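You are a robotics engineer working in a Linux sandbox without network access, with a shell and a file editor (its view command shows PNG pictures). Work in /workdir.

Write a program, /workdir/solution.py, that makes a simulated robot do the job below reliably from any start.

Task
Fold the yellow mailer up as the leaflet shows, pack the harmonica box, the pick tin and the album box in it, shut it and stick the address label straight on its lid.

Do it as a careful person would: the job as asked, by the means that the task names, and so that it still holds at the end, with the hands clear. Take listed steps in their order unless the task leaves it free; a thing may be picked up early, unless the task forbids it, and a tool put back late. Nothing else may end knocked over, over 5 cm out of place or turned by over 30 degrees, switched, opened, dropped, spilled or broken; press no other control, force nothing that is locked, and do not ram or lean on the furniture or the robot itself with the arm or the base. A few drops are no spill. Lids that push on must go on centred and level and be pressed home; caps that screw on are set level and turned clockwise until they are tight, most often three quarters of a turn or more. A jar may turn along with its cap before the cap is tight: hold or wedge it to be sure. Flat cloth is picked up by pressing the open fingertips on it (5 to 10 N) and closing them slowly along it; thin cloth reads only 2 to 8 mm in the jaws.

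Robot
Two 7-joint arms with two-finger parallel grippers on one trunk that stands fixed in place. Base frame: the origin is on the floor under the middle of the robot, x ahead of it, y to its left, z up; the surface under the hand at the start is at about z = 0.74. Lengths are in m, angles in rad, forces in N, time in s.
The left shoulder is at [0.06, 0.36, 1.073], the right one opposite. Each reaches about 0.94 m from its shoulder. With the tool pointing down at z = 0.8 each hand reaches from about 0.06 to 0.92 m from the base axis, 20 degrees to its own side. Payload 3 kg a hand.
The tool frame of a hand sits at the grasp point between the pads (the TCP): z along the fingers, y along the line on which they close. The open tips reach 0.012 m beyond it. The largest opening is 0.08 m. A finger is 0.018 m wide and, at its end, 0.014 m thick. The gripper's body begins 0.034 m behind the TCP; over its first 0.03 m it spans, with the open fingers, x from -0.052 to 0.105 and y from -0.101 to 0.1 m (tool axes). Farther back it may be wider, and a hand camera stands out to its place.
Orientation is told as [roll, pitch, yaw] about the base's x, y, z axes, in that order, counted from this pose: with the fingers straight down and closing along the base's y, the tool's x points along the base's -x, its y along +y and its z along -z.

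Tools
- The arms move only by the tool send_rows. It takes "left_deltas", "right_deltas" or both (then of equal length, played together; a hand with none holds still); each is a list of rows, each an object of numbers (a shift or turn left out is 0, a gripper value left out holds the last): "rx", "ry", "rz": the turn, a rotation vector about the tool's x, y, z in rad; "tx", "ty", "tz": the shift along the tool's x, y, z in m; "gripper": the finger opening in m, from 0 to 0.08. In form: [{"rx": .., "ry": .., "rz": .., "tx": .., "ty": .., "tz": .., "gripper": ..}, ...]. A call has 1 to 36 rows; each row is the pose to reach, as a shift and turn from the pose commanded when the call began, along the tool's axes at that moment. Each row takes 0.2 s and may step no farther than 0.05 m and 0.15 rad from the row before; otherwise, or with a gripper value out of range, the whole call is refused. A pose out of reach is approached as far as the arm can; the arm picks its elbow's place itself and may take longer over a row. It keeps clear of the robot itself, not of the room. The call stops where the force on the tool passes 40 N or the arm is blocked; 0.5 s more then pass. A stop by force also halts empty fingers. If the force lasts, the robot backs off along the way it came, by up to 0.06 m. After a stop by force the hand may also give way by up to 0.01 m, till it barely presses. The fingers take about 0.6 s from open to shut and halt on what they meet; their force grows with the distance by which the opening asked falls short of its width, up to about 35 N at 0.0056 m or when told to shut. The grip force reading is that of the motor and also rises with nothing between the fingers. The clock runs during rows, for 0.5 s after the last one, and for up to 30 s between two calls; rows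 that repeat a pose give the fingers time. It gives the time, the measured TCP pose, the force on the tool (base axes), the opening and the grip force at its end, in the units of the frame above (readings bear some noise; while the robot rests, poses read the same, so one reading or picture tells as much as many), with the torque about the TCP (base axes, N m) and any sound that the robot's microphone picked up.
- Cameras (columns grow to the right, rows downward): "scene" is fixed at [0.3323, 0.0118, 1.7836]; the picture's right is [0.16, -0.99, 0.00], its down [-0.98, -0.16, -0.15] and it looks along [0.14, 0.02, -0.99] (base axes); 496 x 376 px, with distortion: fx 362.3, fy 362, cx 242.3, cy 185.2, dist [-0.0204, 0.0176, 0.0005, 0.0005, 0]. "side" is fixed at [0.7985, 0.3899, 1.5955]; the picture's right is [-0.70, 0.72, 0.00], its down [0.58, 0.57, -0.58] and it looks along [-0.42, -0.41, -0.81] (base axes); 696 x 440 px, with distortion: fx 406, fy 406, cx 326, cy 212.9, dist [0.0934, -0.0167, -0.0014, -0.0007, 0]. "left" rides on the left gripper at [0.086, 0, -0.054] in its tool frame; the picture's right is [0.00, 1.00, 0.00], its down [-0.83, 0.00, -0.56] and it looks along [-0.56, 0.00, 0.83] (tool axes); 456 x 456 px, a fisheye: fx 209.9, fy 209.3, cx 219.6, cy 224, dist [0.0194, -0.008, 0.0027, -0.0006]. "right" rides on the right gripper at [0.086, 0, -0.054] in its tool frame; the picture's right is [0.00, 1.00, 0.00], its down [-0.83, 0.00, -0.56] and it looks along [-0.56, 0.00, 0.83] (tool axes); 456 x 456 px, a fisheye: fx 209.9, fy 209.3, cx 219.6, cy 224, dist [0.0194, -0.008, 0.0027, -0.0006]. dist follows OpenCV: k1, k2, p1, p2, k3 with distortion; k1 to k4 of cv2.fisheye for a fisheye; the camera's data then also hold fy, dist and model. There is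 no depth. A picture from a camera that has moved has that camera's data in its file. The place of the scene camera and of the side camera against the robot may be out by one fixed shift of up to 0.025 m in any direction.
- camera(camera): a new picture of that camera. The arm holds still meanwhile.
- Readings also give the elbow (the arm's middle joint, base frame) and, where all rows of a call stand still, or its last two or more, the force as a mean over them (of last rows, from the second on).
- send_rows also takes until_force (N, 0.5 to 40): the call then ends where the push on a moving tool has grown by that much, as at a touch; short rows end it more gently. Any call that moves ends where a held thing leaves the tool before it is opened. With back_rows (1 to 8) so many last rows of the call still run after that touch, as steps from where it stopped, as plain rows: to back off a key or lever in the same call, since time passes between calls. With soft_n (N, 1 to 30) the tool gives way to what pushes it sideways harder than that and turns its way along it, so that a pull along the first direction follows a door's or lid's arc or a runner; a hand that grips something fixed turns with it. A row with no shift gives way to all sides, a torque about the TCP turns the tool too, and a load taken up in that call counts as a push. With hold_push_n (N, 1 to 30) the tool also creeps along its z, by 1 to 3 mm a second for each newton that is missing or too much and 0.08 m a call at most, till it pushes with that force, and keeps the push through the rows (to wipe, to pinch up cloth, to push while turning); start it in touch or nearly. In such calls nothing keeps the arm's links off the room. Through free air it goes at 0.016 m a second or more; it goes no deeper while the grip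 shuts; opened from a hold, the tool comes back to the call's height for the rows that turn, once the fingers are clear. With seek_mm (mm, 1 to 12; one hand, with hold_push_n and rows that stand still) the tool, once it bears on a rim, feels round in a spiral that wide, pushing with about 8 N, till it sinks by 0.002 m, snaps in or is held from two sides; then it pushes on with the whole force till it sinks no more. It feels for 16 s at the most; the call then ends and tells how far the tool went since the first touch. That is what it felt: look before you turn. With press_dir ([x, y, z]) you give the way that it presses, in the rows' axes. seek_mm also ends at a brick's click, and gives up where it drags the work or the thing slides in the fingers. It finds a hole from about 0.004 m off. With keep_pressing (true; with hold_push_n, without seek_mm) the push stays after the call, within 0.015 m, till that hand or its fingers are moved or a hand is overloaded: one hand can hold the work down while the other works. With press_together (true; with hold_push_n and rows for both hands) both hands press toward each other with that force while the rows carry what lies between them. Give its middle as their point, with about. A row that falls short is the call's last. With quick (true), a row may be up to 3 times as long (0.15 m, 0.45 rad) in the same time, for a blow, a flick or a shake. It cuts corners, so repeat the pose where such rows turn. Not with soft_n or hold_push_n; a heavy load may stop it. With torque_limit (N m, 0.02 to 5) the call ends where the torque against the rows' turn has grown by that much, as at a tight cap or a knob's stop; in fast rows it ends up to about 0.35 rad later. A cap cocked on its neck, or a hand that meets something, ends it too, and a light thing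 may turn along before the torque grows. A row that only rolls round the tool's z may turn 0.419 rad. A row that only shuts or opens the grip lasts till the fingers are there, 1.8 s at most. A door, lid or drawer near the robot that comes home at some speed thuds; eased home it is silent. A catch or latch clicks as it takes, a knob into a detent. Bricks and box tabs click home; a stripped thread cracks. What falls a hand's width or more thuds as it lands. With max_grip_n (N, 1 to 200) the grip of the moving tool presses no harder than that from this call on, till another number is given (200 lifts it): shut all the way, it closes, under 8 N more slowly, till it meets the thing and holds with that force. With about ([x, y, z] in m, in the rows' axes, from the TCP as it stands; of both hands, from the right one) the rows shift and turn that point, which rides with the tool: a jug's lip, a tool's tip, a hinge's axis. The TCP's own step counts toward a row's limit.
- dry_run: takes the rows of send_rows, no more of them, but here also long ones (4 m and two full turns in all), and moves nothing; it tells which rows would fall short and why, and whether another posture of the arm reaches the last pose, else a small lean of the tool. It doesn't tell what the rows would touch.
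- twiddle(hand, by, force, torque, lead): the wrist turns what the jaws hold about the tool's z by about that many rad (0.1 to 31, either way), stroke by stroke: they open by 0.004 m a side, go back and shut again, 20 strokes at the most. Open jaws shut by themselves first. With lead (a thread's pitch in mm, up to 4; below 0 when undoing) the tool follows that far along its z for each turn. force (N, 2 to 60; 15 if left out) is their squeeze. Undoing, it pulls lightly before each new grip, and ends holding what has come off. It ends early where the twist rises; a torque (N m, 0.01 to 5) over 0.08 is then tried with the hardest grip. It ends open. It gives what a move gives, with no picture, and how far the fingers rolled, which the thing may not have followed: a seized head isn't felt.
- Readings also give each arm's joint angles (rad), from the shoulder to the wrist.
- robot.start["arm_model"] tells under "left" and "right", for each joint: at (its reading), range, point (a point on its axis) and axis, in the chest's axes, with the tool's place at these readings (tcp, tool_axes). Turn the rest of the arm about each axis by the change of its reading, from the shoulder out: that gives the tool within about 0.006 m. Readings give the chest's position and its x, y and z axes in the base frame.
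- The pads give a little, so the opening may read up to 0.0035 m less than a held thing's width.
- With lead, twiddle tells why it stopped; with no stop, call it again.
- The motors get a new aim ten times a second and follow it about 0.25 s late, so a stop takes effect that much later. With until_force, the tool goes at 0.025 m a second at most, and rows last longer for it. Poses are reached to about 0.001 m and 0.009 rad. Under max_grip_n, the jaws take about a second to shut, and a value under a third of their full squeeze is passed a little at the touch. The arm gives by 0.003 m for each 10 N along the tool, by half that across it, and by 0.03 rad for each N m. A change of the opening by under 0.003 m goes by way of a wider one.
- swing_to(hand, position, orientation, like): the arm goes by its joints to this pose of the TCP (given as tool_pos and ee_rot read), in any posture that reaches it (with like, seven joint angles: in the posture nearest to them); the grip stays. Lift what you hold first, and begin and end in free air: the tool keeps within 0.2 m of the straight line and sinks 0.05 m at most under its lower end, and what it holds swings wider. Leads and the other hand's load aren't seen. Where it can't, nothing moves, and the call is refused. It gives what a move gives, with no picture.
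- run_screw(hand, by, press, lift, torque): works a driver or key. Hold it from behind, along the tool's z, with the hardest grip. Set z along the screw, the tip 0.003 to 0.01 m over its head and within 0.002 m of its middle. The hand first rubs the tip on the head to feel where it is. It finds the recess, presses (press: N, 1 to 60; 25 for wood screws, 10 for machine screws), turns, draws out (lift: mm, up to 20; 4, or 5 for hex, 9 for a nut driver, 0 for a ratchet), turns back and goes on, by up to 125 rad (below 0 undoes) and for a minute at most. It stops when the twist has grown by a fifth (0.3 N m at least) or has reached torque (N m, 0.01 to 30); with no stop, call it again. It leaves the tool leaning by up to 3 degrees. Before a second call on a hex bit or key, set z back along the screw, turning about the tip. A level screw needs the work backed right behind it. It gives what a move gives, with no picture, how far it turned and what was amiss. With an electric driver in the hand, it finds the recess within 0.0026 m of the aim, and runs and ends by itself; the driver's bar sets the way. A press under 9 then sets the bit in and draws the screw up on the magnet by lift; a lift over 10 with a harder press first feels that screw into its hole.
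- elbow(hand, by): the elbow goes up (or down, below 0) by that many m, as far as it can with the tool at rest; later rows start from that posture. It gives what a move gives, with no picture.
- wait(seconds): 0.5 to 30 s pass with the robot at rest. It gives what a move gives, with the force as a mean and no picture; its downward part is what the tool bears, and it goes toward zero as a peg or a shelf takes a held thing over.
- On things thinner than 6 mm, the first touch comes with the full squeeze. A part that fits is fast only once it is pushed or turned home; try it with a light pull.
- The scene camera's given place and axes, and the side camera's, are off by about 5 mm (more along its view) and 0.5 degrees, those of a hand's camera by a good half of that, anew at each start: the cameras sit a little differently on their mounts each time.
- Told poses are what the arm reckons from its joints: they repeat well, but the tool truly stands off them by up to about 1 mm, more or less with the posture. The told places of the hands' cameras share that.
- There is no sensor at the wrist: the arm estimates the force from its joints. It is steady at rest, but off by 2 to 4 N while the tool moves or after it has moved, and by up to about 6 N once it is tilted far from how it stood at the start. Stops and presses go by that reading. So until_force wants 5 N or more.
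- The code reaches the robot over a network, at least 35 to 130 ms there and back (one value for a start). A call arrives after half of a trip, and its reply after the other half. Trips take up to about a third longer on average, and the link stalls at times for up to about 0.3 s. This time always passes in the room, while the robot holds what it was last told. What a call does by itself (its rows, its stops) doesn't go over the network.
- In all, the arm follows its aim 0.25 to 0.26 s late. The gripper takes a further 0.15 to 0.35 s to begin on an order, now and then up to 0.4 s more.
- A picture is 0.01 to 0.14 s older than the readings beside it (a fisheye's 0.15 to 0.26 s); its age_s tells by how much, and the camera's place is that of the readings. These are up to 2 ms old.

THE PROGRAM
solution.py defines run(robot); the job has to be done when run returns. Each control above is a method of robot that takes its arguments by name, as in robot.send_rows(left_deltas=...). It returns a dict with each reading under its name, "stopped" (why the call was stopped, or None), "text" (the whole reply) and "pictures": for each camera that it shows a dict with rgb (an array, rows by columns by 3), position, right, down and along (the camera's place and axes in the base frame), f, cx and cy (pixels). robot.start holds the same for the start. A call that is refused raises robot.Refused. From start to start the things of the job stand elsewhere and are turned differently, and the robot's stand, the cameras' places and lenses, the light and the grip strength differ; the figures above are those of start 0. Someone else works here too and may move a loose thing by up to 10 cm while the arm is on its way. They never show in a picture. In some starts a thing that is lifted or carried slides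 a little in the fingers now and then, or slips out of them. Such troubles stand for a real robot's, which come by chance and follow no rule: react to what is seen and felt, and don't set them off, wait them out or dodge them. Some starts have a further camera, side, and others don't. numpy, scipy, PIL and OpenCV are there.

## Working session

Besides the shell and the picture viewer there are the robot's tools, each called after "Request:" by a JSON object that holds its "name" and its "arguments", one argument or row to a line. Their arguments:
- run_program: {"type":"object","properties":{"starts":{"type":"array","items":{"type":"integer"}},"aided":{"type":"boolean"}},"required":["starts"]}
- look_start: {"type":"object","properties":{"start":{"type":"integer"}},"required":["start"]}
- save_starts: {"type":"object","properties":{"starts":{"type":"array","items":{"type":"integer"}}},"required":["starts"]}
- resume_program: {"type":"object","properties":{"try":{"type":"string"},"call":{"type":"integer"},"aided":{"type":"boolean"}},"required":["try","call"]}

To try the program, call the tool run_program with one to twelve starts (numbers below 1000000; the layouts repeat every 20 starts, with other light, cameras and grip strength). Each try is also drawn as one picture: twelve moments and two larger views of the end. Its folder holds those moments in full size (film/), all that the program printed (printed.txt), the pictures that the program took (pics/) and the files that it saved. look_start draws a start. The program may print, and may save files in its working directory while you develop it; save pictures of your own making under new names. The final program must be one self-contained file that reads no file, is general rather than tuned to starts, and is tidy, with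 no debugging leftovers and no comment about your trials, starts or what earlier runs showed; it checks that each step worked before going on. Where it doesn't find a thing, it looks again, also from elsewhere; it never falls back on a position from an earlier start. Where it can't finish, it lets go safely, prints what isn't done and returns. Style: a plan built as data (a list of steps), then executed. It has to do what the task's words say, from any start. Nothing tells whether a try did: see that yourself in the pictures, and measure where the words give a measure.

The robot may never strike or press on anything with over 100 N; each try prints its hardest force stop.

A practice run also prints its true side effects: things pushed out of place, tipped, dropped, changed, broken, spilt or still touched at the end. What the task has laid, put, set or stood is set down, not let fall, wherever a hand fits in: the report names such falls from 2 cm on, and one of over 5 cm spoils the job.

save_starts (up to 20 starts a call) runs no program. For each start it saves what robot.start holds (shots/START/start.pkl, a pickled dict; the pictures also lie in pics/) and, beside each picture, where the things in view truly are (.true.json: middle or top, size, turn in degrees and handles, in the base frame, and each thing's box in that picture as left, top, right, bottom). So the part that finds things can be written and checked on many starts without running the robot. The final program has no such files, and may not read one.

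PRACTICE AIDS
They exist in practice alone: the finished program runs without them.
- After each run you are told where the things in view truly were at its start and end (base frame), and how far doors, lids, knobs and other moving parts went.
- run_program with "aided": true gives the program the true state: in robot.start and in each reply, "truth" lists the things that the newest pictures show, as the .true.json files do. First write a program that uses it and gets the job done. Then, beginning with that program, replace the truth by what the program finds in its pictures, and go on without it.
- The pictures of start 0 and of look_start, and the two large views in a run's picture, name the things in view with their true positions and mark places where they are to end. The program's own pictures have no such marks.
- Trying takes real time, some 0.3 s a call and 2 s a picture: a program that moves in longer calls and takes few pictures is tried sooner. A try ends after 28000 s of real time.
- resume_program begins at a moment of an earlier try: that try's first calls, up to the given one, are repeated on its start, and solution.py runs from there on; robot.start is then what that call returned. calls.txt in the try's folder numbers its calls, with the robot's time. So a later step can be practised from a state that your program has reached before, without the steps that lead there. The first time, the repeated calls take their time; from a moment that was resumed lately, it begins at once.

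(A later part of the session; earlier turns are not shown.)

View /workdir/v/ends054.png

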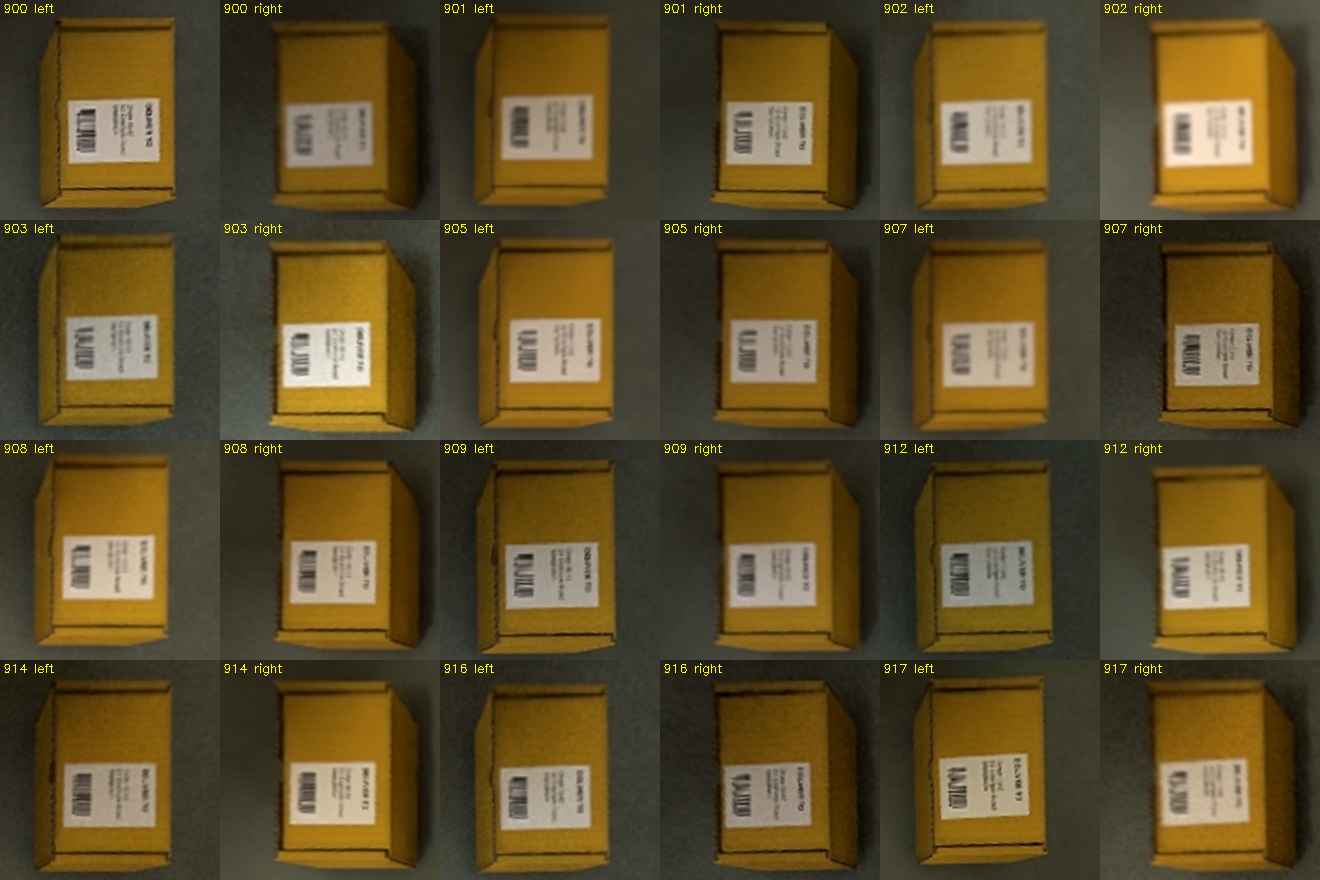

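Request:
{"name": "run_program", "arguments": {
  "starts": [904,906,910,911,913,915,918,919]
}}

```text
start 904: the program ran to its end; ended at 1218 s after 524 calls; force stops 0; side effects: none; picture: runs/055_start904/film.png
truly, at the start (base frame, m): yellow mailer middle [0.411, -0.015, 0.742], turned -78.0 degrees; harmonica box middle [0.45, -0.306, 0.75], turned -100.0 degrees; yellow mailer inside top [0.415, -0.015, 0.743], turned -78.0 degrees; pick tin middle [0.27, -0.259, 0.748], turned -56.0 degrees; album box middle [0.363, -0.315, 0.748], turned 69.0 degrees; address label middle [0.587, 0.274, 0.815], turned -105.0 degrees; yellow mailer right inner wall middle [0.454, -0.212, 0.742], turned to 0.0 degrees (shut 90.0, open 0.0); yellow mailer right wall top middle [0.446, -0.175, 0.742], turned to 0.0 degrees (shut 90.0, open 0.0); yellow mailer right outer wall middle [0.438, -0.137, 0.742], turned to -0.0 degrees (shut 90.0, open 0.0); yellow mailer right front ear middle [0.346, -0.142, 0.742], turned to -0.0 degrees (shut 90.0, open 0.0); yellow mailer right back ear middle [0.523, -0.104, 0.742], turned to -0.0 degrees (shut 90.0, open 0.0); yellow mailer left outer wall middle [0.385, 0.106, 0.742], turned to 0.0 degrees (shut 90.0, open 0.0); yellow mailer left back ear middle [0.477, 0.111, 0.742], turned to -0.0 degrees (shut 90.0, open 0.0); yellow mailer left wall top middle [0.377, 0.144, 0.742], turned to -0.0 degrees (shut 90.0, open 0.0); yellow mailer back wall middle [0.502, 0.004, 0.742], turned to -0.0 degrees (shut 90.0, open 0.0); yellow mailer left front ear middle [0.3, 0.073, 0.742], turned to -0.0 degrees (shut 90.0, open 0.0)
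truly, at the end (base frame, m): yellow mailer middle [0.46, -0.084, 0.741], turned -180.0 degrees; harmonica box middle [0.459, -0.09, 0.769], turned 179.0 degrees; yellow mailer inside top [0.46, -0.088, 0.743], turned -180.0 degrees; pick tin middle [0.435, -0.085, 0.751], turned 89.0 degrees; album box middle [0.486, -0.087, 0.751], turned -90.0 degrees; address label middle [0.439, -0.081, 0.812], turned -179.0 degrees; yellow mailer right wall top middle [0.375, -0.085, 0.813], turned to 89.7 degrees (shut 90.0, open 0.0); yellow mailer lid middle [0.46, -0.087, 0.81], turned to 93.2 degrees (shut 90.0, open 0.0); yellow mailer front wall middle [0.46, -0.028, 0.777], turned to 90.2 degrees (shut 90.0, open 0.0); yellow mailer tuck flap middle [0.46, -0.032, 0.776], turned to 86.3 degrees (shut 90.0, open 0.0); yellow mailer right front ear middle [0.375, -0.054, 0.776], turned to 89.5 degrees (shut 90.0, open 0.0); yellow mailer right lid wing middle [0.386, -0.089, 0.784], turned to 97.3 degrees (shut 90.0, open 0.0); yellow mailer left wall top middle [0.545, -0.084, 0.813], turned to 86.9 degrees (shut 90.0, open 0.0); yellow mailer right inner wall middle [0.379, -0.085, 0.778], turned to 89.7 degrees (shut 90.0, open 0.0); yellow mailer right outer wall middle [0.372, -0.085, 0.777], turned to 89.6 degrees (shut 90.0, open 0.0); yellow mailer back wall middle [0.46, -0.141, 0.777], turned to 89.2 degrees (shut 90.0, open 0.0)
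truly, parts that move: yellow mailer right inner wall turns from 90 (shut) to 0 (open) degrees: 0 at the start, 0 to 106.1 on the way, 89.7 at the end; yellow mailer right wall top turns from 90 (shut) to 0 (open) degrees: 0 at the start, -0.8 to 90.4 on the way, 89.7 at the end; yellow mailer right outer wall turns from 90 (shut) to 0 (open) degrees: -0 at the start, -1.2 to 90.4 on the way, 89.6 at the end; yellow mailer right front ear turns from 90 (shut) to 0 (open) degrees: -0 at the start, -55.1 to 158.5 on the way, 89.5 at the end; yellow mailer right back ear turns from 90 (shut) to 0 (open) degrees: -0 at the start, -7.9 to 145.2 on the way, 89.5 at the end; yellow mailer left outer wall turns from 90 (shut) to 0 (open) degrees: 0 at the start, 0 to 90.4 on the way, 89.6 at the end; yellow mailer left back ear turns from 90 (shut) to 0 (open) degrees: -0 at the start, -7.9 to 144.8 on the way, 89.5 at the end; yellow mailer left wall top turns from 90 (shut) to 0 (open) degrees: -0 at the start, -0 to 88.5 on the way, 86.9 at the end
The mailer is folded, packed, shut and labelled.

start 906: the program ran to its end; ended at 1317 s after 573 calls; force stops 1, the hardest at 40 N; side effects: none; picture: runs/055_start906/film.png
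truly, at the start (base frame, m): yellow mailer middle [0.372, 0.004, 0.742], turned -77.0 degrees; harmonica box middle [0.613, -0.15, 0.75], turned 16.0 degrees; yellow mailer inside top [0.376, 0.004, 0.743], turned -77.0 degrees; pick tin middle [0.328, -0.285, 0.748], turned -117.0 degrees; album box middle [0.627, -0.249, 0.748], turned -71.0 degrees; address label middle [0.598, 0.3, 0.815], turned -66.0 degrees; yellow mailer right inner wall middle [0.418, -0.192, 0.742], turned to -0.0 degrees (shut 90.0, open 0.0); yellow mailer right wall top middle [0.409, -0.155, 0.742], turned to -0.0 degrees (shut 90.0, open 0.0); label feeder middle [0.634, 0.316, 0.777], turned -66.0 degrees; yellow mailer right back ear middle [0.485, -0.083, 0.742], turned to -0.0 degrees (shut 90.0, open 0.0); yellow mailer right outer wall middle [0.4, -0.117, 0.742], turned to 0.0 degrees (shut 90.0, open 0.0); yellow mailer tuck flap middle [0.634, 0.065, 0.741], turned to 0.0 degrees (shut 90.0, open 0.0); yellow mailer left lid wing middle [0.526, 0.146, 0.742], turned to -0.0 degrees (shut 90.0, open 0.0); yellow mailer right lid wing middle [0.573, -0.056, 0.742], turned to -0.0 degrees (shut 90.0, open 0.0); yellow mailer lid middle [0.549, 0.045, 0.742], turned to -0.0 degrees (shut 90.0, open 0.0); yellow mailer left back ear middle [0.435, 0.131, 0.742], turned to -0.0 degrees (shut 90.0, open 0.0)
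truly, at the end (base frame, m): yellow mailer middle [0.469, -0.05, 0.741], turned -179.0 degrees; harmonica box middle [0.47, -0.053, 0.769], turned 0.0 degrees; yellow mailer inside top [0.469, -0.054, 0.743], turned -179.0 degrees; pick tin middle [0.444, -0.05, 0.751], turned 91.0 degrees; album box middle [0.495, -0.048, 0.751], turned -89.0 degrees; address label middle [0.448, -0.047, 0.812], turned -180.0 degrees; yellow mailer right wall top middle [0.384, -0.051, 0.813], turned to 89.1 degrees (shut 90.0, open 0.0); yellow mailer lid middle [0.469, -0.052, 0.81], turned to 93.1 degrees (shut 90.0, open 0.0); yellow mailer front wall middle [0.469, 0.007, 0.777], turned to 90.4 degrees (shut 90.0, open 0.0); yellow mailer tuck flap middle [0.469, 0.003, 0.776], turned to 86.4 degrees (shut 90.0, open 0.0); yellow mailer right front ear middle [0.384, -0.02, 0.775], turned to 89.5 degrees (shut 90.0, open 0.0); yellow mailer left wall top middle [0.554, -0.049, 0.813], turned to 86.8 degrees (shut 90.0, open 0.0); yellow mailer right lid wing middle [0.395, -0.054, 0.784], turned to 96.8 degrees (shut 90.0, open 0.0); yellow mailer right inner wall middle [0.388, -0.051, 0.778], turned to 90.3 degrees (shut 90.0, open 0.0); yellow mailer right outer wall middle [0.381, -0.051, 0.777], turned to 89.6 degrees (shut 90.0, open 0.0); yellow mailer back wall middle [0.47, -0.107, 0.777], turned to 89.3 degrees (shut 90.0, open 0.0)
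truly, parts that move: yellow mailer right inner wall turns from 90 (shut) to 0 (open) degrees: -0 at the start, -0 to 104 on the way, 90.3 at the end; yellow mailer right wall top turns from 90 (shut) to 0 (open) degrees: -0 at the start, -0.8 to 90.1 on the way, 89.1 at the end; yellow mailer right back ear turns from 90 (shut) to 0 (open) degrees: -0 at the start, -9.1 to 143.8 on the way, 89.5 at the end; yellow mailer right outer wall turns from 90 (shut) to 0 (open) degrees: 0 at the start, -1.2 to 90.4 on the way, 89.6 at the end; yellow mailer tuck flap turns from 90 (shut) to 0 (open) degrees: 0 at the start, -0.9 to 112.2 on the way, 86.4 at the end; yellow mailer left lid wing turns from 90 (shut) to 0 (open) degrees: -0 at the start, -0 to 167.7 on the way, 97.5 at the end; yellow mailer right lid wing turns from 90 (shut) to 0 (open) degrees: -0 at the start, -0 to 166.2 on the way, 96.8 at the end; yellow mailer lid turns from 90 (shut) to 0 (open) degrees: -0 at the start, -88.9 to 93.5 on the way, 93.1 at the end
raise the front wall: stopped in row 6 (right hand): the force on the tool passed its limit at 40 N (the readings are from after the stop); the commanded pose is now the measured one
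pack the harmonica box: stopped in row 11 (left hand): the held thing left the tool; the commanded pose is now the measured one
The mailer is folded, packed, shut and labelled.

start 910: the program ran to its end; ended at 1276 s after 558 calls; force stops 0; side effects: none; picture: runs/055_start910/film.png
truly, at the start (base frame, m): yellow mailer middle [0.495, -0.134, 0.742], turned 50.0 degrees; harmonica box middle [0.56, -0.349, 0.75], turned 170.0 degrees; yellow mailer inside top [0.492, -0.131, 0.743], turned 50.0 degrees; pick tin middle [0.741, -0.255, 0.748], turned 37.0 degrees; album box middle [0.708, -0.463, 0.748], turned -13.0 degrees; address label middle [0.674, 0.129, 0.815], turned -82.0 degrees; yellow mailer right back ear middle [0.496, 0.009, 0.742], turned to -0.0 degrees (shut 90.0, open 0.0); yellow mailer right wall top middle [0.6, -0.009, 0.742], turned to -0.0 degrees (shut 90.0, open 0.0); yellow mailer right outer wall middle [0.575, -0.038, 0.742], turned to -0.0 degrees (shut 90.0, open 0.0); yellow mailer right lid wing middle [0.422, 0.062, 0.742], turned to -0.0 degrees (shut 90.0, open 0.0); yellow mailer right inner wall middle [0.624, 0.021, 0.742], turned to -0.0 degrees (shut 90.0, open 0.0); yellow mailer back wall middle [0.425, -0.075, 0.742], turned to -0.0 degrees (shut 90.0, open 0.0); yellow mailer lid middle [0.355, -0.017, 0.742], turned to -0.0 degrees (shut 90.0, open 0.0); label feeder middle [0.712, 0.134, 0.777], turned -82.0 degrees; yellow mailer right front ear middle [0.636, -0.107, 0.742], turned to -0.0 degrees (shut 90.0, open 0.0); yellow mailer left inner wall middle [0.367, -0.288, 0.742], turned to -0.0 degrees (shut 90.0, open 0.0)
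truly, at the end (base frame, m): yellow mailer middle [0.443, -0.053, 0.741], turned -179.0 degrees; harmonica box middle [0.443, -0.057, 0.769], turned -180.0 degrees; yellow mailer inside top [0.443, -0.057, 0.743], turned -179.0 degrees; pick tin middle [0.419, -0.053, 0.751], turned -89.0 degrees; album box middle [0.469, -0.054, 0.751], turned -89.0 degrees; address label middle [0.42, -0.05, 0.812], turned 180.0 degrees; yellow mailer right wall top middle [0.358, -0.054, 0.812], turned to 90.8 degrees (shut 90.0, open 0.0); yellow mailer lid middle [0.443, -0.054, 0.81], turned to 92.1 degrees (shut 90.0, open 0.0); yellow mailer front wall middle [0.443, 0.003, 0.777], turned to 90.1 degrees (shut 90.0, open 0.0); yellow mailer tuck flap middle [0.443, 0.0, 0.776], turned to 87.5 degrees (shut 90.0, open 0.0); yellow mailer right front ear middle [0.358, -0.023, 0.776], turned to 89.5 degrees (shut 90.0, open 0.0); yellow mailer left wall top middle [0.529, -0.052, 0.813], turned to 86.5 degrees (shut 90.0, open 0.0); yellow mailer right lid wing middle [0.369, -0.057, 0.784], turned to 96.4 degrees (shut 90.0, open 0.0); yellow mailer right inner wall middle [0.362, -0.054, 0.777], turned to 88.6 degrees (shut 90.0, open 0.0); yellow mailer right outer wall middle [0.355, -0.054, 0.777], turned to 89.6 degrees (shut 90.0, open 0.0); yellow mailer back wall middle [0.444, -0.109, 0.777], turned to 90.3 degrees (shut 90.0, open 0.0)
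truly, parts that move: yellow mailer right back ear turns from 90 (shut) to 0 (open) degrees: -0 at the start, -7 to 145.9 on the way, 89.5 at the end; yellow mailer right wall top turns from 90 (shut) to 0 (open) degrees: -0 at the start, -0.7 to 91.1 on the way, 90.8 at the end; yellow mailer right outer wall turns from 90 (shut) to 0 (open) degrees: -0 at the start, -0.8 to 90.4 on the way, 89.6 at the end; yellow mailer right lid wing turns from 90 (shut) to 0 (open) degrees: -0 at the start, -0 to 165.4 on the way, 96.4 at the end; yellow mailer right inner wall turns from 90 (shut) to 0 (open) degrees: -0 at the start, -0 to 103.5 on the way, 88.6 at the end; yellow mailer back wall turns from 90 (shut) to 0 (open) degrees: -0 at the start, -0 to 139.6 on the way, 90.3 at the end; yellow mailer lid turns from 90 (shut) to 0 (open) degrees: -0 at the start, -88.4 to 92.6 on the way, 92.1 at the end; yellow mailer right front ear turns from 90 (shut) to 0 (open) degrees: -0 at the start, -48.6 to 160.3 on the way, 89.5 at the end
make room: stopped in row 18 (right hand): the held thing left the tool; the commanded pose is now the measured one
make room: the pick tin is not in the jaws
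pack the album box: stopped in row 7 (right hand): the held thing left the tool; the commanded pose is now the measured one
The mailer is folded, packed, shut and labelled.

start 911: the program ran to its end; ended at 1265 s after 539 calls; force stops 0; side effects: none; picture: runs/055_start911/film.png
truly, at the start (base frame, m): yellow mailer middle [0.405, -0.075, 0.742], turned -74.0 degrees; harmonica box middle [0.44, -0.34, 0.752], turned -53.0 degrees; yellow mailer inside top [0.409, -0.074, 0.743], turned -74.0 degrees; pick tin middle [0.581, -0.326, 0.748], turned -7.0 degrees; album box middle [0.683, -0.221, 0.748], turned -171.0 degrees; address label middle [0.661, 0.32, 0.815], turned -103.0 degrees; yellow mailer left lid wing middle [0.551, 0.075, 0.742], turned to 0.0 degrees (shut 90.0, open 0.0); yellow mailer right inner wall middle [0.461, -0.268, 0.741], turned to -0.0 degrees (shut 90.0, open 0.0); yellow mailer right wall top middle [0.45, -0.231, 0.742], turned to -0.0 degrees (shut 90.0, open 0.0); yellow mailer tuck flap middle [0.663, 0.0, 0.741], turned to 0.0 degrees (shut 90.0, open 0.0); label feeder middle [0.699, 0.311, 0.777], turned -103.0 degrees; yellow mailer right outer wall middle [0.439, -0.194, 0.742], turned to 0.0 degrees (shut 90.0, open 0.0); yellow mailer right front ear middle [0.348, -0.206, 0.741], turned to -0.0 degrees (shut 90.0, open 0.0); yellow mailer lid middle [0.58, -0.024, 0.742], turned to 0.0 degrees (shut 90.0, open 0.0); yellow mailer left back ear middle [0.461, 0.056, 0.742], turned to 0.0 degrees (shut 90.0, open 0.0); yellow mailer back wall middle [0.493, -0.049, 0.742], turned to -0.0 degrees (shut 90.0, open 0.0)
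truly, at the end (base frame, m): yellow mailer middle [0.47, -0.038, 0.741], turned -180.0 degrees; harmonica box middle [0.469, -0.042, 0.769], turned 179.0 degrees; yellow mailer inside top [0.47, -0.042, 0.743], turned -180.0 degrees; pick tin middle [0.445, -0.039, 0.751], turned -90.0 degrees; album box middle [0.496, -0.04, 0.751], turned 90.0 degrees; address label middle [0.448, -0.035, 0.812], turned 179.0 degrees; yellow mailer right wall top middle [0.384, -0.038, 0.813], turned to 89.5 degrees (shut 90.0, open 0.0); yellow mailer lid middle [0.47, -0.04, 0.81], turned to 92.9 degrees (shut 90.0, open 0.0); yellow mailer front wall middle [0.469, 0.018, 0.777], turned to 90.2 degrees (shut 90.0, open 0.0); yellow mailer tuck flap middle [0.469, 0.015, 0.776], turned to 86.7 degrees (shut 90.0, open 0.0); yellow mailer right front ear middle [0.384, -0.007, 0.776], turned to 89.5 degrees (shut 90.0, open 0.0); yellow mailer right lid wing middle [0.396, -0.042, 0.784], turned to 96.8 degrees (shut 90.0, open 0.0); yellow mailer left wall top middle [0.555, -0.038, 0.813], turned to 87.7 degrees (shut 90.0, open 0.0); yellow mailer right inner wall middle [0.388, -0.038, 0.778], turned to 89.9 degrees (shut 90.0, open 0.0); yellow mailer right outer wall middle [0.381, -0.038, 0.777], turned to 89.6 degrees (shut 90.0, open 0.0); yellow mailer back wall middle [0.47, -0.095, 0.777], turned to 89.6 degrees (shut 90.0, open 0.0)
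truly, parts that move: yellow mailer left lid wing turns from 90 (shut) to 0 (open) degrees: 0 at the start, 0 to 166.2 on the way, 96.8 at the end; yellow mailer right inner wall turns from 90 (shut) to 0 (open) degrees: -0 at the start, -0 to 106.6 on the way, 89.9 at the end; yellow mailer right wall top turns from 90 (shut) to 0 (open) degrees: -0 at the start, -0.8 to 90.5 on the way, 89.5 at the end; yellow mailer tuck flap turns from 90 (shut) to 0 (open) degrees: 0 at the start, -0.7 to 112.3 on the way, 86.7 at the end; yellow mailer right outer wall turns from 90 (shut) to 0 (open) degrees: 0 at the start, -0.7 to 90.4 on the way, 89.6 at the end; yellow mailer right front ear turns from 90 (shut) to 0 (open) degrees: -0 at the start, -55.4 to 159.1 on the way, 89.5 at the end; yellow mailer lid turns from 90 (shut) to 0 (open) degrees: 0 at the start, -87.1 to 93.3 on the way, 92.9 at the end; yellow mailer left back ear turns from 90 (shut) to 0 (open) degrees: 0 at the start, -9.3 to 143.9 on the way, 89.5 at the end
pack the album box: the album box is not in the jaws
The mailer is folded, packed, shut and labelled.

start 913: the program ran to its end; ended at 1269 s after 538 calls; force stops 1, the hardest at 40 N; side effects: none; picture: runs/055_start913/film.png
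truly, at the start (base frame, m): yellow mailer middle [0.495, -0.075, 0.742], turned 21.0 degrees; harmonica box middle [0.377, -0.292, 0.75], turned 28.0 degrees; yellow mailer inside top [0.494, -0.071, 0.743], turned 21.0 degrees; pick tin middle [0.587, -0.252, 0.748], turned 121.0 degrees; album box middle [0.699, -0.215, 0.748], turned 92.0 degrees; address label middle [0.659, 0.28, 0.815], turned -91.0 degrees; yellow mailer lid middle [0.43, 0.095, 0.742], turned to -0.0 degrees (shut 90.0, open 0.0); yellow mailer left lid wing middle [0.333, 0.058, 0.742], turned to -0.0 degrees (shut 90.0, open 0.0); yellow mailer back wall middle [0.462, 0.011, 0.742], turned to -0.0 degrees (shut 90.0, open 0.0); yellow mailer left back ear middle [0.36, -0.03, 0.742], turned to -0.0 degrees (shut 90.0, open 0.0); yellow mailer tuck flap middle [0.399, 0.176, 0.741], turned to 0.0 degrees (shut 90.0, open 0.0); yellow mailer right lid wing middle [0.526, 0.132, 0.742], turned to -0.0 degrees (shut 90.0, open 0.0); yellow mailer right back ear middle [0.566, 0.049, 0.742], turned to -0.0 degrees (shut 90.0, open 0.0); yellow mailer left outer wall middle [0.38, -0.12, 0.742], turned to 0.0 degrees (shut 90.0, open 0.0); yellow mailer left wall top middle [0.343, -0.134, 0.742], turned to -0.0 degrees (shut 90.0, open 0.0); yellow mailer right outer wall middle [0.611, -0.031, 0.742], turned to 0.0 degrees (shut 90.0, open 0.0)
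truly, at the end (base frame, m): yellow mailer middle [0.458, -0.04, 0.741], turned -180.0 degrees; harmonica box middle [0.458, -0.044, 0.769], turned 0.0 degrees; yellow mailer inside top [0.458, -0.044, 0.743], turned -180.0 degrees; pick tin middle [0.433, -0.042, 0.751], turned -90.0 degrees; album box middle [0.484, -0.042, 0.751], turned -90.0 degrees; address label middle [0.436, -0.039, 0.812], turned -180.0 degrees; yellow mailer right wall top middle [0.373, -0.041, 0.813], turned to 89.0 degrees (shut 90.0, open 0.0); yellow mailer lid middle [0.458, -0.043, 0.81], turned to 93.5 degrees (shut 90.0, open 0.0); yellow mailer front wall middle [0.458, 0.016, 0.777], turned to 90.2 degrees (shut 90.0, open 0.0); yellow mailer tuck flap middle [0.458, 0.012, 0.776], turned to 86.0 degrees (shut 90.0, open 0.0); yellow mailer right front ear middle [0.373, -0.01, 0.776], turned to 89.5 degrees (shut 90.0, open 0.0); yellow mailer right lid wing middle [0.385, -0.045, 0.784], turned to 97.4 degrees (shut 90.0, open 0.0); yellow mailer left wall top middle [0.543, -0.04, 0.813], turned to 86.9 degrees (shut 90.0, open 0.0); yellow mailer right inner wall middle [0.377, -0.041, 0.778], turned to 90.4 degrees (shut 90.0, open 0.0); yellow mailer right outer wall middle [0.37, -0.041, 0.777], turned to 89.6 degrees (shut 90.0, open 0.0); yellow mailer back wall middle [0.458, -0.097, 0.777], turned to 88.9 degrees (shut 90.0, open 0.0)
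truly, parts that move: yellow mailer lid turns from 90 (shut) to 0 (open) degrees: -0 at the start, -88.4 to 93.8 on the way, 93.5 at the end; yellow mailer left lid wing turns from 90 (shut) to 0 (open) degrees: -0 at the start, -0 to 167 on the way, 97.1 at the end; yellow mailer back wall turns from 90 (shut) to 0 (open) degrees: -0 at the start, -0 to 140.1 on the way, 88.9 at the end; yellow mailer left back ear turns from 90 (shut) to 0 (open) degrees: -0 at the start, -8 to 143.5 on the way, 89.5 at the end; yellow mailer tuck flap turns from 90 (shut) to 0 (open) degrees: 0 at the start, -1.1 to 112.2 on the way, 86 at the end; yellow mailer right lid wing turns from 90 (shut) to 0 (open) degrees: -0 at the start, -0 to 166.9 on the way, 97.4 at the end; yellow mailer right back ear turns from 90 (shut) to 0 (open) degrees: -0 at the start, -8 to 143.1 on the way, 89.5 at the end; yellow mailer left outer wall turns from 90 (shut) to 0 (open) degrees: 0 at the start, 0 to 90.4 on the way, 89.6 at the end
roll the left side wall: stopped in row 7 (left hand): the force on the tool passed its limit at 40 N (the readings are from after the stop); the commanded pose is now the measured one
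The mailer is folded, packed, shut and labelled.

start 915: the program ran to its end; ended at 1188 s after 501 calls; force stops 0; side effects: none; picture: runs/055_start915/film.png
truly, at the start (base frame, m): yellow mailer middle [0.398, -0.008, 0.741], turned -107.0 degrees; harmonica box middle [0.515, -0.247, 0.75], turned 14.0 degrees; yellow mailer inside top [0.401, -0.009, 0.743], turned -107.0 degrees; pick tin middle [0.359, -0.203, 0.751], turned 179.0 degrees; album box middle [0.643, -0.247, 0.748], turned -13.0 degrees; address label middle [0.693, 0.288, 0.815], turned -81.0 degrees; yellow mailer right lid wing middle [0.541, -0.161, 0.741], turned to 0.0 degrees (shut 90.0, open 0.0); label feeder middle [0.731, 0.294, 0.777], turned -81.0 degrees; yellow mailer right back ear middle [0.451, -0.14, 0.741], turned to 0.0 degrees (shut 90.0, open 0.0); yellow mailer right inner wall middle [0.338, -0.2, 0.741], turned to 0.0 degrees (shut 90.0, open 0.0); yellow mailer right wall top middle [0.349, -0.163, 0.741], turned to 0.0 degrees (shut 90.0, open 0.0); yellow mailer right outer wall middle [0.361, -0.126, 0.741], turned to -0.0 degrees (shut 90.0, open 0.0); yellow mailer left lid wing middle [0.602, 0.037, 0.741], turned to 0.0 degrees (shut 90.0, open 0.0); yellow mailer left back ear middle [0.517, 0.07, 0.741], turned to 0.0 degrees (shut 90.0, open 0.0); yellow mailer lid middle [0.572, -0.062, 0.741], turned to -0.0 degrees (shut 90.0, open 0.0); yellow mailer left inner wall middle [0.457, 0.184, 0.741], turned to 0.0 degrees (shut 90.0, open 0.0)
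truly, at the end (base frame, m): yellow mailer middle [0.473, -0.033, 0.741], turned -180.0 degrees; harmonica box middle [0.474, -0.037, 0.769], turned -1.0 degrees; yellow mailer inside top [0.473, -0.037, 0.743], turned -180.0 degrees; pick tin middle [0.449, -0.033, 0.751], turned -90.0 degrees; album box middle [0.499, -0.032, 0.751], turned 89.0 degrees; address label middle [0.451, -0.031, 0.812], turned 180.0 degrees; yellow mailer right wall top middle [0.388, -0.033, 0.813], turned to 89.0 degrees (shut 90.0, open 0.0); yellow mailer lid middle [0.473, -0.035, 0.81], turned to 92.3 degrees (shut 90.0, open 0.0); yellow mailer front wall middle [0.473, 0.023, 0.777], turned to 90.3 degrees (shut 90.0, open 0.0); yellow mailer tuck flap middle [0.473, 0.02, 0.776], turned to 87.2 degrees (shut 90.0, open 0.0); yellow mailer right front ear middle [0.388, -0.002, 0.776], turned to 89.5 degrees (shut 90.0, open 0.0); yellow mailer right lid wing middle [0.4, -0.036, 0.784], turned to 97.1 degrees (shut 90.0, open 0.0); yellow mailer left wall top middle [0.559, -0.033, 0.813], turned to 87.3 degrees (shut 90.0, open 0.0); yellow mailer right inner wall middle [0.392, -0.033, 0.778], turned to 90.4 degrees (shut 90.0, open 0.0); yellow mailer right outer wall middle [0.385, -0.033, 0.777], turned to 89.6 degrees (shut 90.0, open 0.0); yellow mailer back wall middle [0.473, -0.09, 0.777], turned to 90.1 degrees (shut 90.0, open 0.0)
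truly, parts that move: yellow mailer right lid wing turns from 90 (shut) to 0 (open) degrees: 0 at the start, 0 to 166.5 on the way, 97.1 at the end; yellow mailer right back ear turns from 90 (shut) to 0 (open) degrees: 0 at the start, -8.1 to 145.5 on the way, 89.5 at the end; yellow mailer right inner wall turns from 90 (shut) to 0 (open) degrees: 0 at the start, 0 to 108.3 on the way, 90.4 at the end; yellow mailer right wall top turns from 90 (shut) to 0 (open) degrees: 0 at the start, -0.6 to 90.1 on the way, 89 at the end; yellow mailer right outer wall turns from 90 (shut) to 0 (open) degrees: -0 at the start, -1.1 to 90.4 on the way, 89.6 at the end; yellow mailer left lid wing turns from 90 (shut) to 0 (open) degrees: 0 at the start, 0 to 164.8 on the way, 95.9 at the end; yellow mailer left back ear turns from 90 (shut) to 0 (open) degrees: 0 at the start, -8.1 to 144.2 on the way, 89.5 at the end; yellow mailer lid turns from 90 (shut) to 0 (open) degrees: -0 at the start, -87.1 to 92.7 on the way, 92.3 at the end
The mailer is folded, packed, shut and labelled.

start 918: the program ran to its end; ended at 1296 s after 538 calls; force stops 0; side effects: none; picture: runs/055_start918/film.png
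truly, at the start (base frame, m): yellow mailer middle [0.526, 0.064, 0.742], turned 17.0 degrees; harmonica box middle [0.321, -0.216, 0.75], turned 88.0 degrees; yellow mailer inside top [0.525, 0.068, 0.743], turned 17.0 degrees; pick tin middle [0.579, -0.152, 0.748], turned -101.0 degrees; album box middle [0.706, -0.223, 0.748], turned 113.0 degrees; address label middle [0.577, 0.395, 0.815], turned -90.0 degrees; yellow mailer right lid wing middle [0.573, 0.268, 0.742], turned to -0.0 degrees (shut 90.0, open 0.0); yellow mailer lid middle [0.474, 0.239, 0.742], turned to -0.0 degrees (shut 90.0, open 0.0); yellow mailer tuck flap middle [0.449, 0.322, 0.741], turned to 0.0 degrees (shut 90.0, open 0.0); label feeder middle [0.616, 0.395, 0.777], turned -90.0 degrees; yellow mailer back wall middle [0.5, 0.153, 0.742], turned to -0.0 degrees (shut 90.0, open 0.0); yellow mailer right back ear middle [0.606, 0.183, 0.742], turned to -0.0 degrees (shut 90.0, open 0.0); yellow mailer left lid wing middle [0.375, 0.209, 0.742], turned to -0.0 degrees (shut 90.0, open 0.0); yellow mailer left back ear middle [0.395, 0.12, 0.742], turned to -0.0 degrees (shut 90.0, open 0.0); yellow mailer right outer wall middle [0.645, 0.1, 0.742], turned to 0.0 degrees (shut 90.0, open 0.0); yellow mailer right wall top middle [0.682, 0.111, 0.742], turned to -0.0 degrees (shut 90.0, open 0.0)
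truly, at the end (base frame, m): yellow mailer middle [0.466, -0.035, 0.741], turned 180.0 degrees; harmonica box middle [0.466, -0.041, 0.769], turned -1.0 degrees; yellow mailer inside top [0.466, -0.039, 0.743], turned 180.0 degrees; pick tin middle [0.442, -0.036, 0.751], turned -91.0 degrees; album box middle [0.492, -0.038, 0.751], turned -91.0 degrees; address label middle [0.445, -0.032, 0.812], turned 180.0 degrees; yellow mailer right wall top middle [0.381, -0.035, 0.813], turned to 88.5 degrees (shut 90.0, open 0.0); yellow mailer lid middle [0.466, -0.038, 0.81], turned to 93.0 degrees (shut 90.0, open 0.0); yellow mailer front wall middle [0.467, 0.021, 0.777], turned to 90.2 degrees (shut 90.0, open 0.0); yellow mailer tuck flap middle [0.467, 0.018, 0.776], turned to 86.5 degrees (shut 90.0, open 0.0); yellow mailer right front ear middle [0.381, -0.004, 0.776], turned to 89.5 degrees (shut 90.0, open 0.0); yellow mailer right lid wing middle [0.393, -0.039, 0.784], turned to 96.9 degrees (shut 90.0, open 0.0); yellow mailer left wall top middle [0.552, -0.036, 0.813], turned to 87.3 degrees (shut 90.0, open 0.0); yellow mailer right inner wall middle [0.385, -0.035, 0.778], turned to 90.9 degrees (shut 90.0, open 0.0); yellow mailer right outer wall middle [0.378, -0.035, 0.777], turned to 89.6 degrees (shut 90.0, open 0.0); yellow mailer back wall middle [0.466, -0.092, 0.777], turned to 89.4 degrees (shut 90.0, open 0.0)
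truly, parts that move: yellow mailer right lid wing turns from 90 (shut) to 0 (open) degrees: -0 at the start, -0 to 166.2 on the way, 96.9 at the end; yellow mailer lid turns from 90 (shut) to 0 (open) degrees: -0 at the start, -87.6 to 93.4 on the way, 93 at the end; yellow mailer tuck flap turns from 90 (shut) to 0 (open) degrees: 0 at the start, -1.2 to 111.7 on the way, 86.5 at the end; yellow mailer back wall turns from 90 (shut) to 0 (open) degrees: -0 at the start, -0 to 140.1 on the way, 89.4 at the end; yellow mailer right back ear turns from 90 (shut) to 0 (open) degrees: -0 at the start, -8 to 145.2 on the way, 89.5 at the end; yellow mailer left lid wing turns from 90 (shut) to 0 (open) degrees: -0 at the start, -0 to 165.7 on the way, 96.6 at the end; yellow mailer left back ear turns from 90 (shut) to 0 (open) degrees: -0 at the start, -8 to 143.4 on the way, 89.5 at the end; yellow mailer right outer wall turns from 90 (shut) to 0 (open) degrees: 0 at the start, -1.2 to 90.4 on the way, 89.6 at the end
The mailer is folded, packed, shut and labelled.

start 919: the program ran to its end; ended at 1372 s after 568 calls; force stops 1, the hardest at 40 N; side effects: none; picture: runs/055_start919/film.png
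truly, at the start (base frame, m): yellow mailer middle [0.48, -0.084, 0.742], turned 9.0 degrees; harmonica box middle [0.302, -0.297, 0.75], turned 80.0 degrees; yellow mailer inside top [0.479, -0.08, 0.743], turned 9.0 degrees; pick tin middle [0.48, -0.298, 0.748], turned -98.0 degrees; album box middle [0.603, -0.323, 0.748], turned -30.0 degrees; address label middle [0.527, 0.345, 0.815], turned -90.0 degrees; yellow mailer right lid wing middle [0.553, 0.113, 0.742], turned to -0.0 degrees (shut 90.0, open 0.0); yellow mailer right back ear middle [0.574, 0.023, 0.742], turned to -0.0 degrees (shut 90.0, open 0.0); yellow mailer lid middle [0.45, 0.096, 0.742], turned to -0.0 degrees (shut 90.0, open 0.0); yellow mailer tuck flap middle [0.436, 0.182, 0.741], turned to 0.0 degrees (shut 90.0, open 0.0); label feeder middle [0.566, 0.345, 0.777], turned -90.0 degrees; yellow mailer back wall middle [0.465, 0.007, 0.742], turned to -0.0 degrees (shut 90.0, open 0.0); yellow mailer front wall middle [0.495, -0.174, 0.742], turned to -0.0 degrees (shut 90.0, open 0.0); yellow mailer right front ear middle [0.603, -0.155, 0.742], turned to -0.0 degrees (shut 90.0, open 0.0); yellow mailer right outer wall middle [0.602, -0.064, 0.742], turned to 0.0 degrees (shut 90.0, open 0.0); yellow mailer left front ear middle [0.386, -0.191, 0.742], turned to -0.0 degrees (shut 90.0, open 0.0)
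truly, at the end (base frame, m): yellow mailer middle [0.473, -0.036, 0.741], turned 180.0 degrees; yellow mailer inside top [0.473, -0.04, 0.743], turned 180.0 degrees; pick tin middle [0.447, -0.035, 0.751], turned -90.0 degrees; album box middle [0.498, -0.036, 0.751], turned 90.0 degrees; address label middle [0.451, -0.034, 0.812], turned -179.0 degrees; yellow mailer right wall top middle [0.387, -0.036, 0.813], turned to 90.3 degrees (shut 90.0, open 0.0); yellow mailer lid middle [0.473, -0.038, 0.81], turned to 92.5 degrees (shut 90.0, open 0.0); yellow mailer front wall middle [0.473, 0.02, 0.777], turned to 90.2 degrees (shut 90.0, open 0.0); yellow mailer tuck flap middle [0.473, 0.017, 0.776], turned to 87.1 degrees (shut 90.0, open 0.0); yellow mailer right front ear middle [0.387, -0.005, 0.776], turned to 89.5 degrees (shut 90.0, open 0.0); yellow mailer right lid wing middle [0.399, -0.039, 0.784], turned to 96.8 degrees (shut 90.0, open 0.0); yellow mailer left wall top middle [0.558, -0.036, 0.813], turned to 87.1 degrees (shut 90.0, open 0.0); yellow mailer right inner wall middle [0.391, -0.036, 0.778], turned to 89.2 degrees (shut 90.0, open 0.0); yellow mailer right outer wall middle [0.384, -0.036, 0.777], turned to 89.6 degrees (shut 90.0, open 0.0); yellow mailer back wall middle [0.472, -0.093, 0.777], turned to 89.9 degrees (shut 90.0, open 0.0); yellow mailer left front ear middle [0.558, -0.005, 0.776], turned to 89.5 degrees (shut 90.0, open 0.0)
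truly, parts that move: yellow mailer right lid wing turns from 90 (shut) to 0 (open) degrees: -0 at the start, -0 to 165.9 on the way, 96.8 at the end; yellow mailer right back ear turns from 90 (shut) to 0 (open) degrees: -0 at the start, -10.1 to 146 on the way, 89.5 at the end; yellow mailer lid turns from 90 (shut) to 0 (open) degrees: -0 at the start, -87.9 to 93.4 on the way, 92.5 at the end; yellow mailer tuck flap turns from 90 (shut) to 0 (open) degrees: 0 at the start, -1.3 to 113.8 on the way, 87.1 at the end; yellow mailer back wall turns from 90 (shut) to 0 (open) degrees: -0 at the start, -0 to 141.1 on the way, 89.9 at the end; yellow mailer front wall turns from 90 (shut) to 0 (open) degrees: -0 at the start, -0 to 155.8 on the way, 90.2 at the end; yellow mailer right front ear turns from 90 (shut) to 0 (open) degrees: -0 at the start, -55.7 to 158.1 on the way, 89.5 at the end; yellow mailer right outer wall turns from 90 (shut) to 0 (open) degrees: 0 at the start, -1.6 to 90.4 on the way, 89.6 at the end
roll the left side wall: stopped in row 5 (left hand): the force on the tool passed its limit at 40 N (the readings are from after the stop); the commanded pose is now the measured one
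The mailer is folded, packed, shut and labelled.
```

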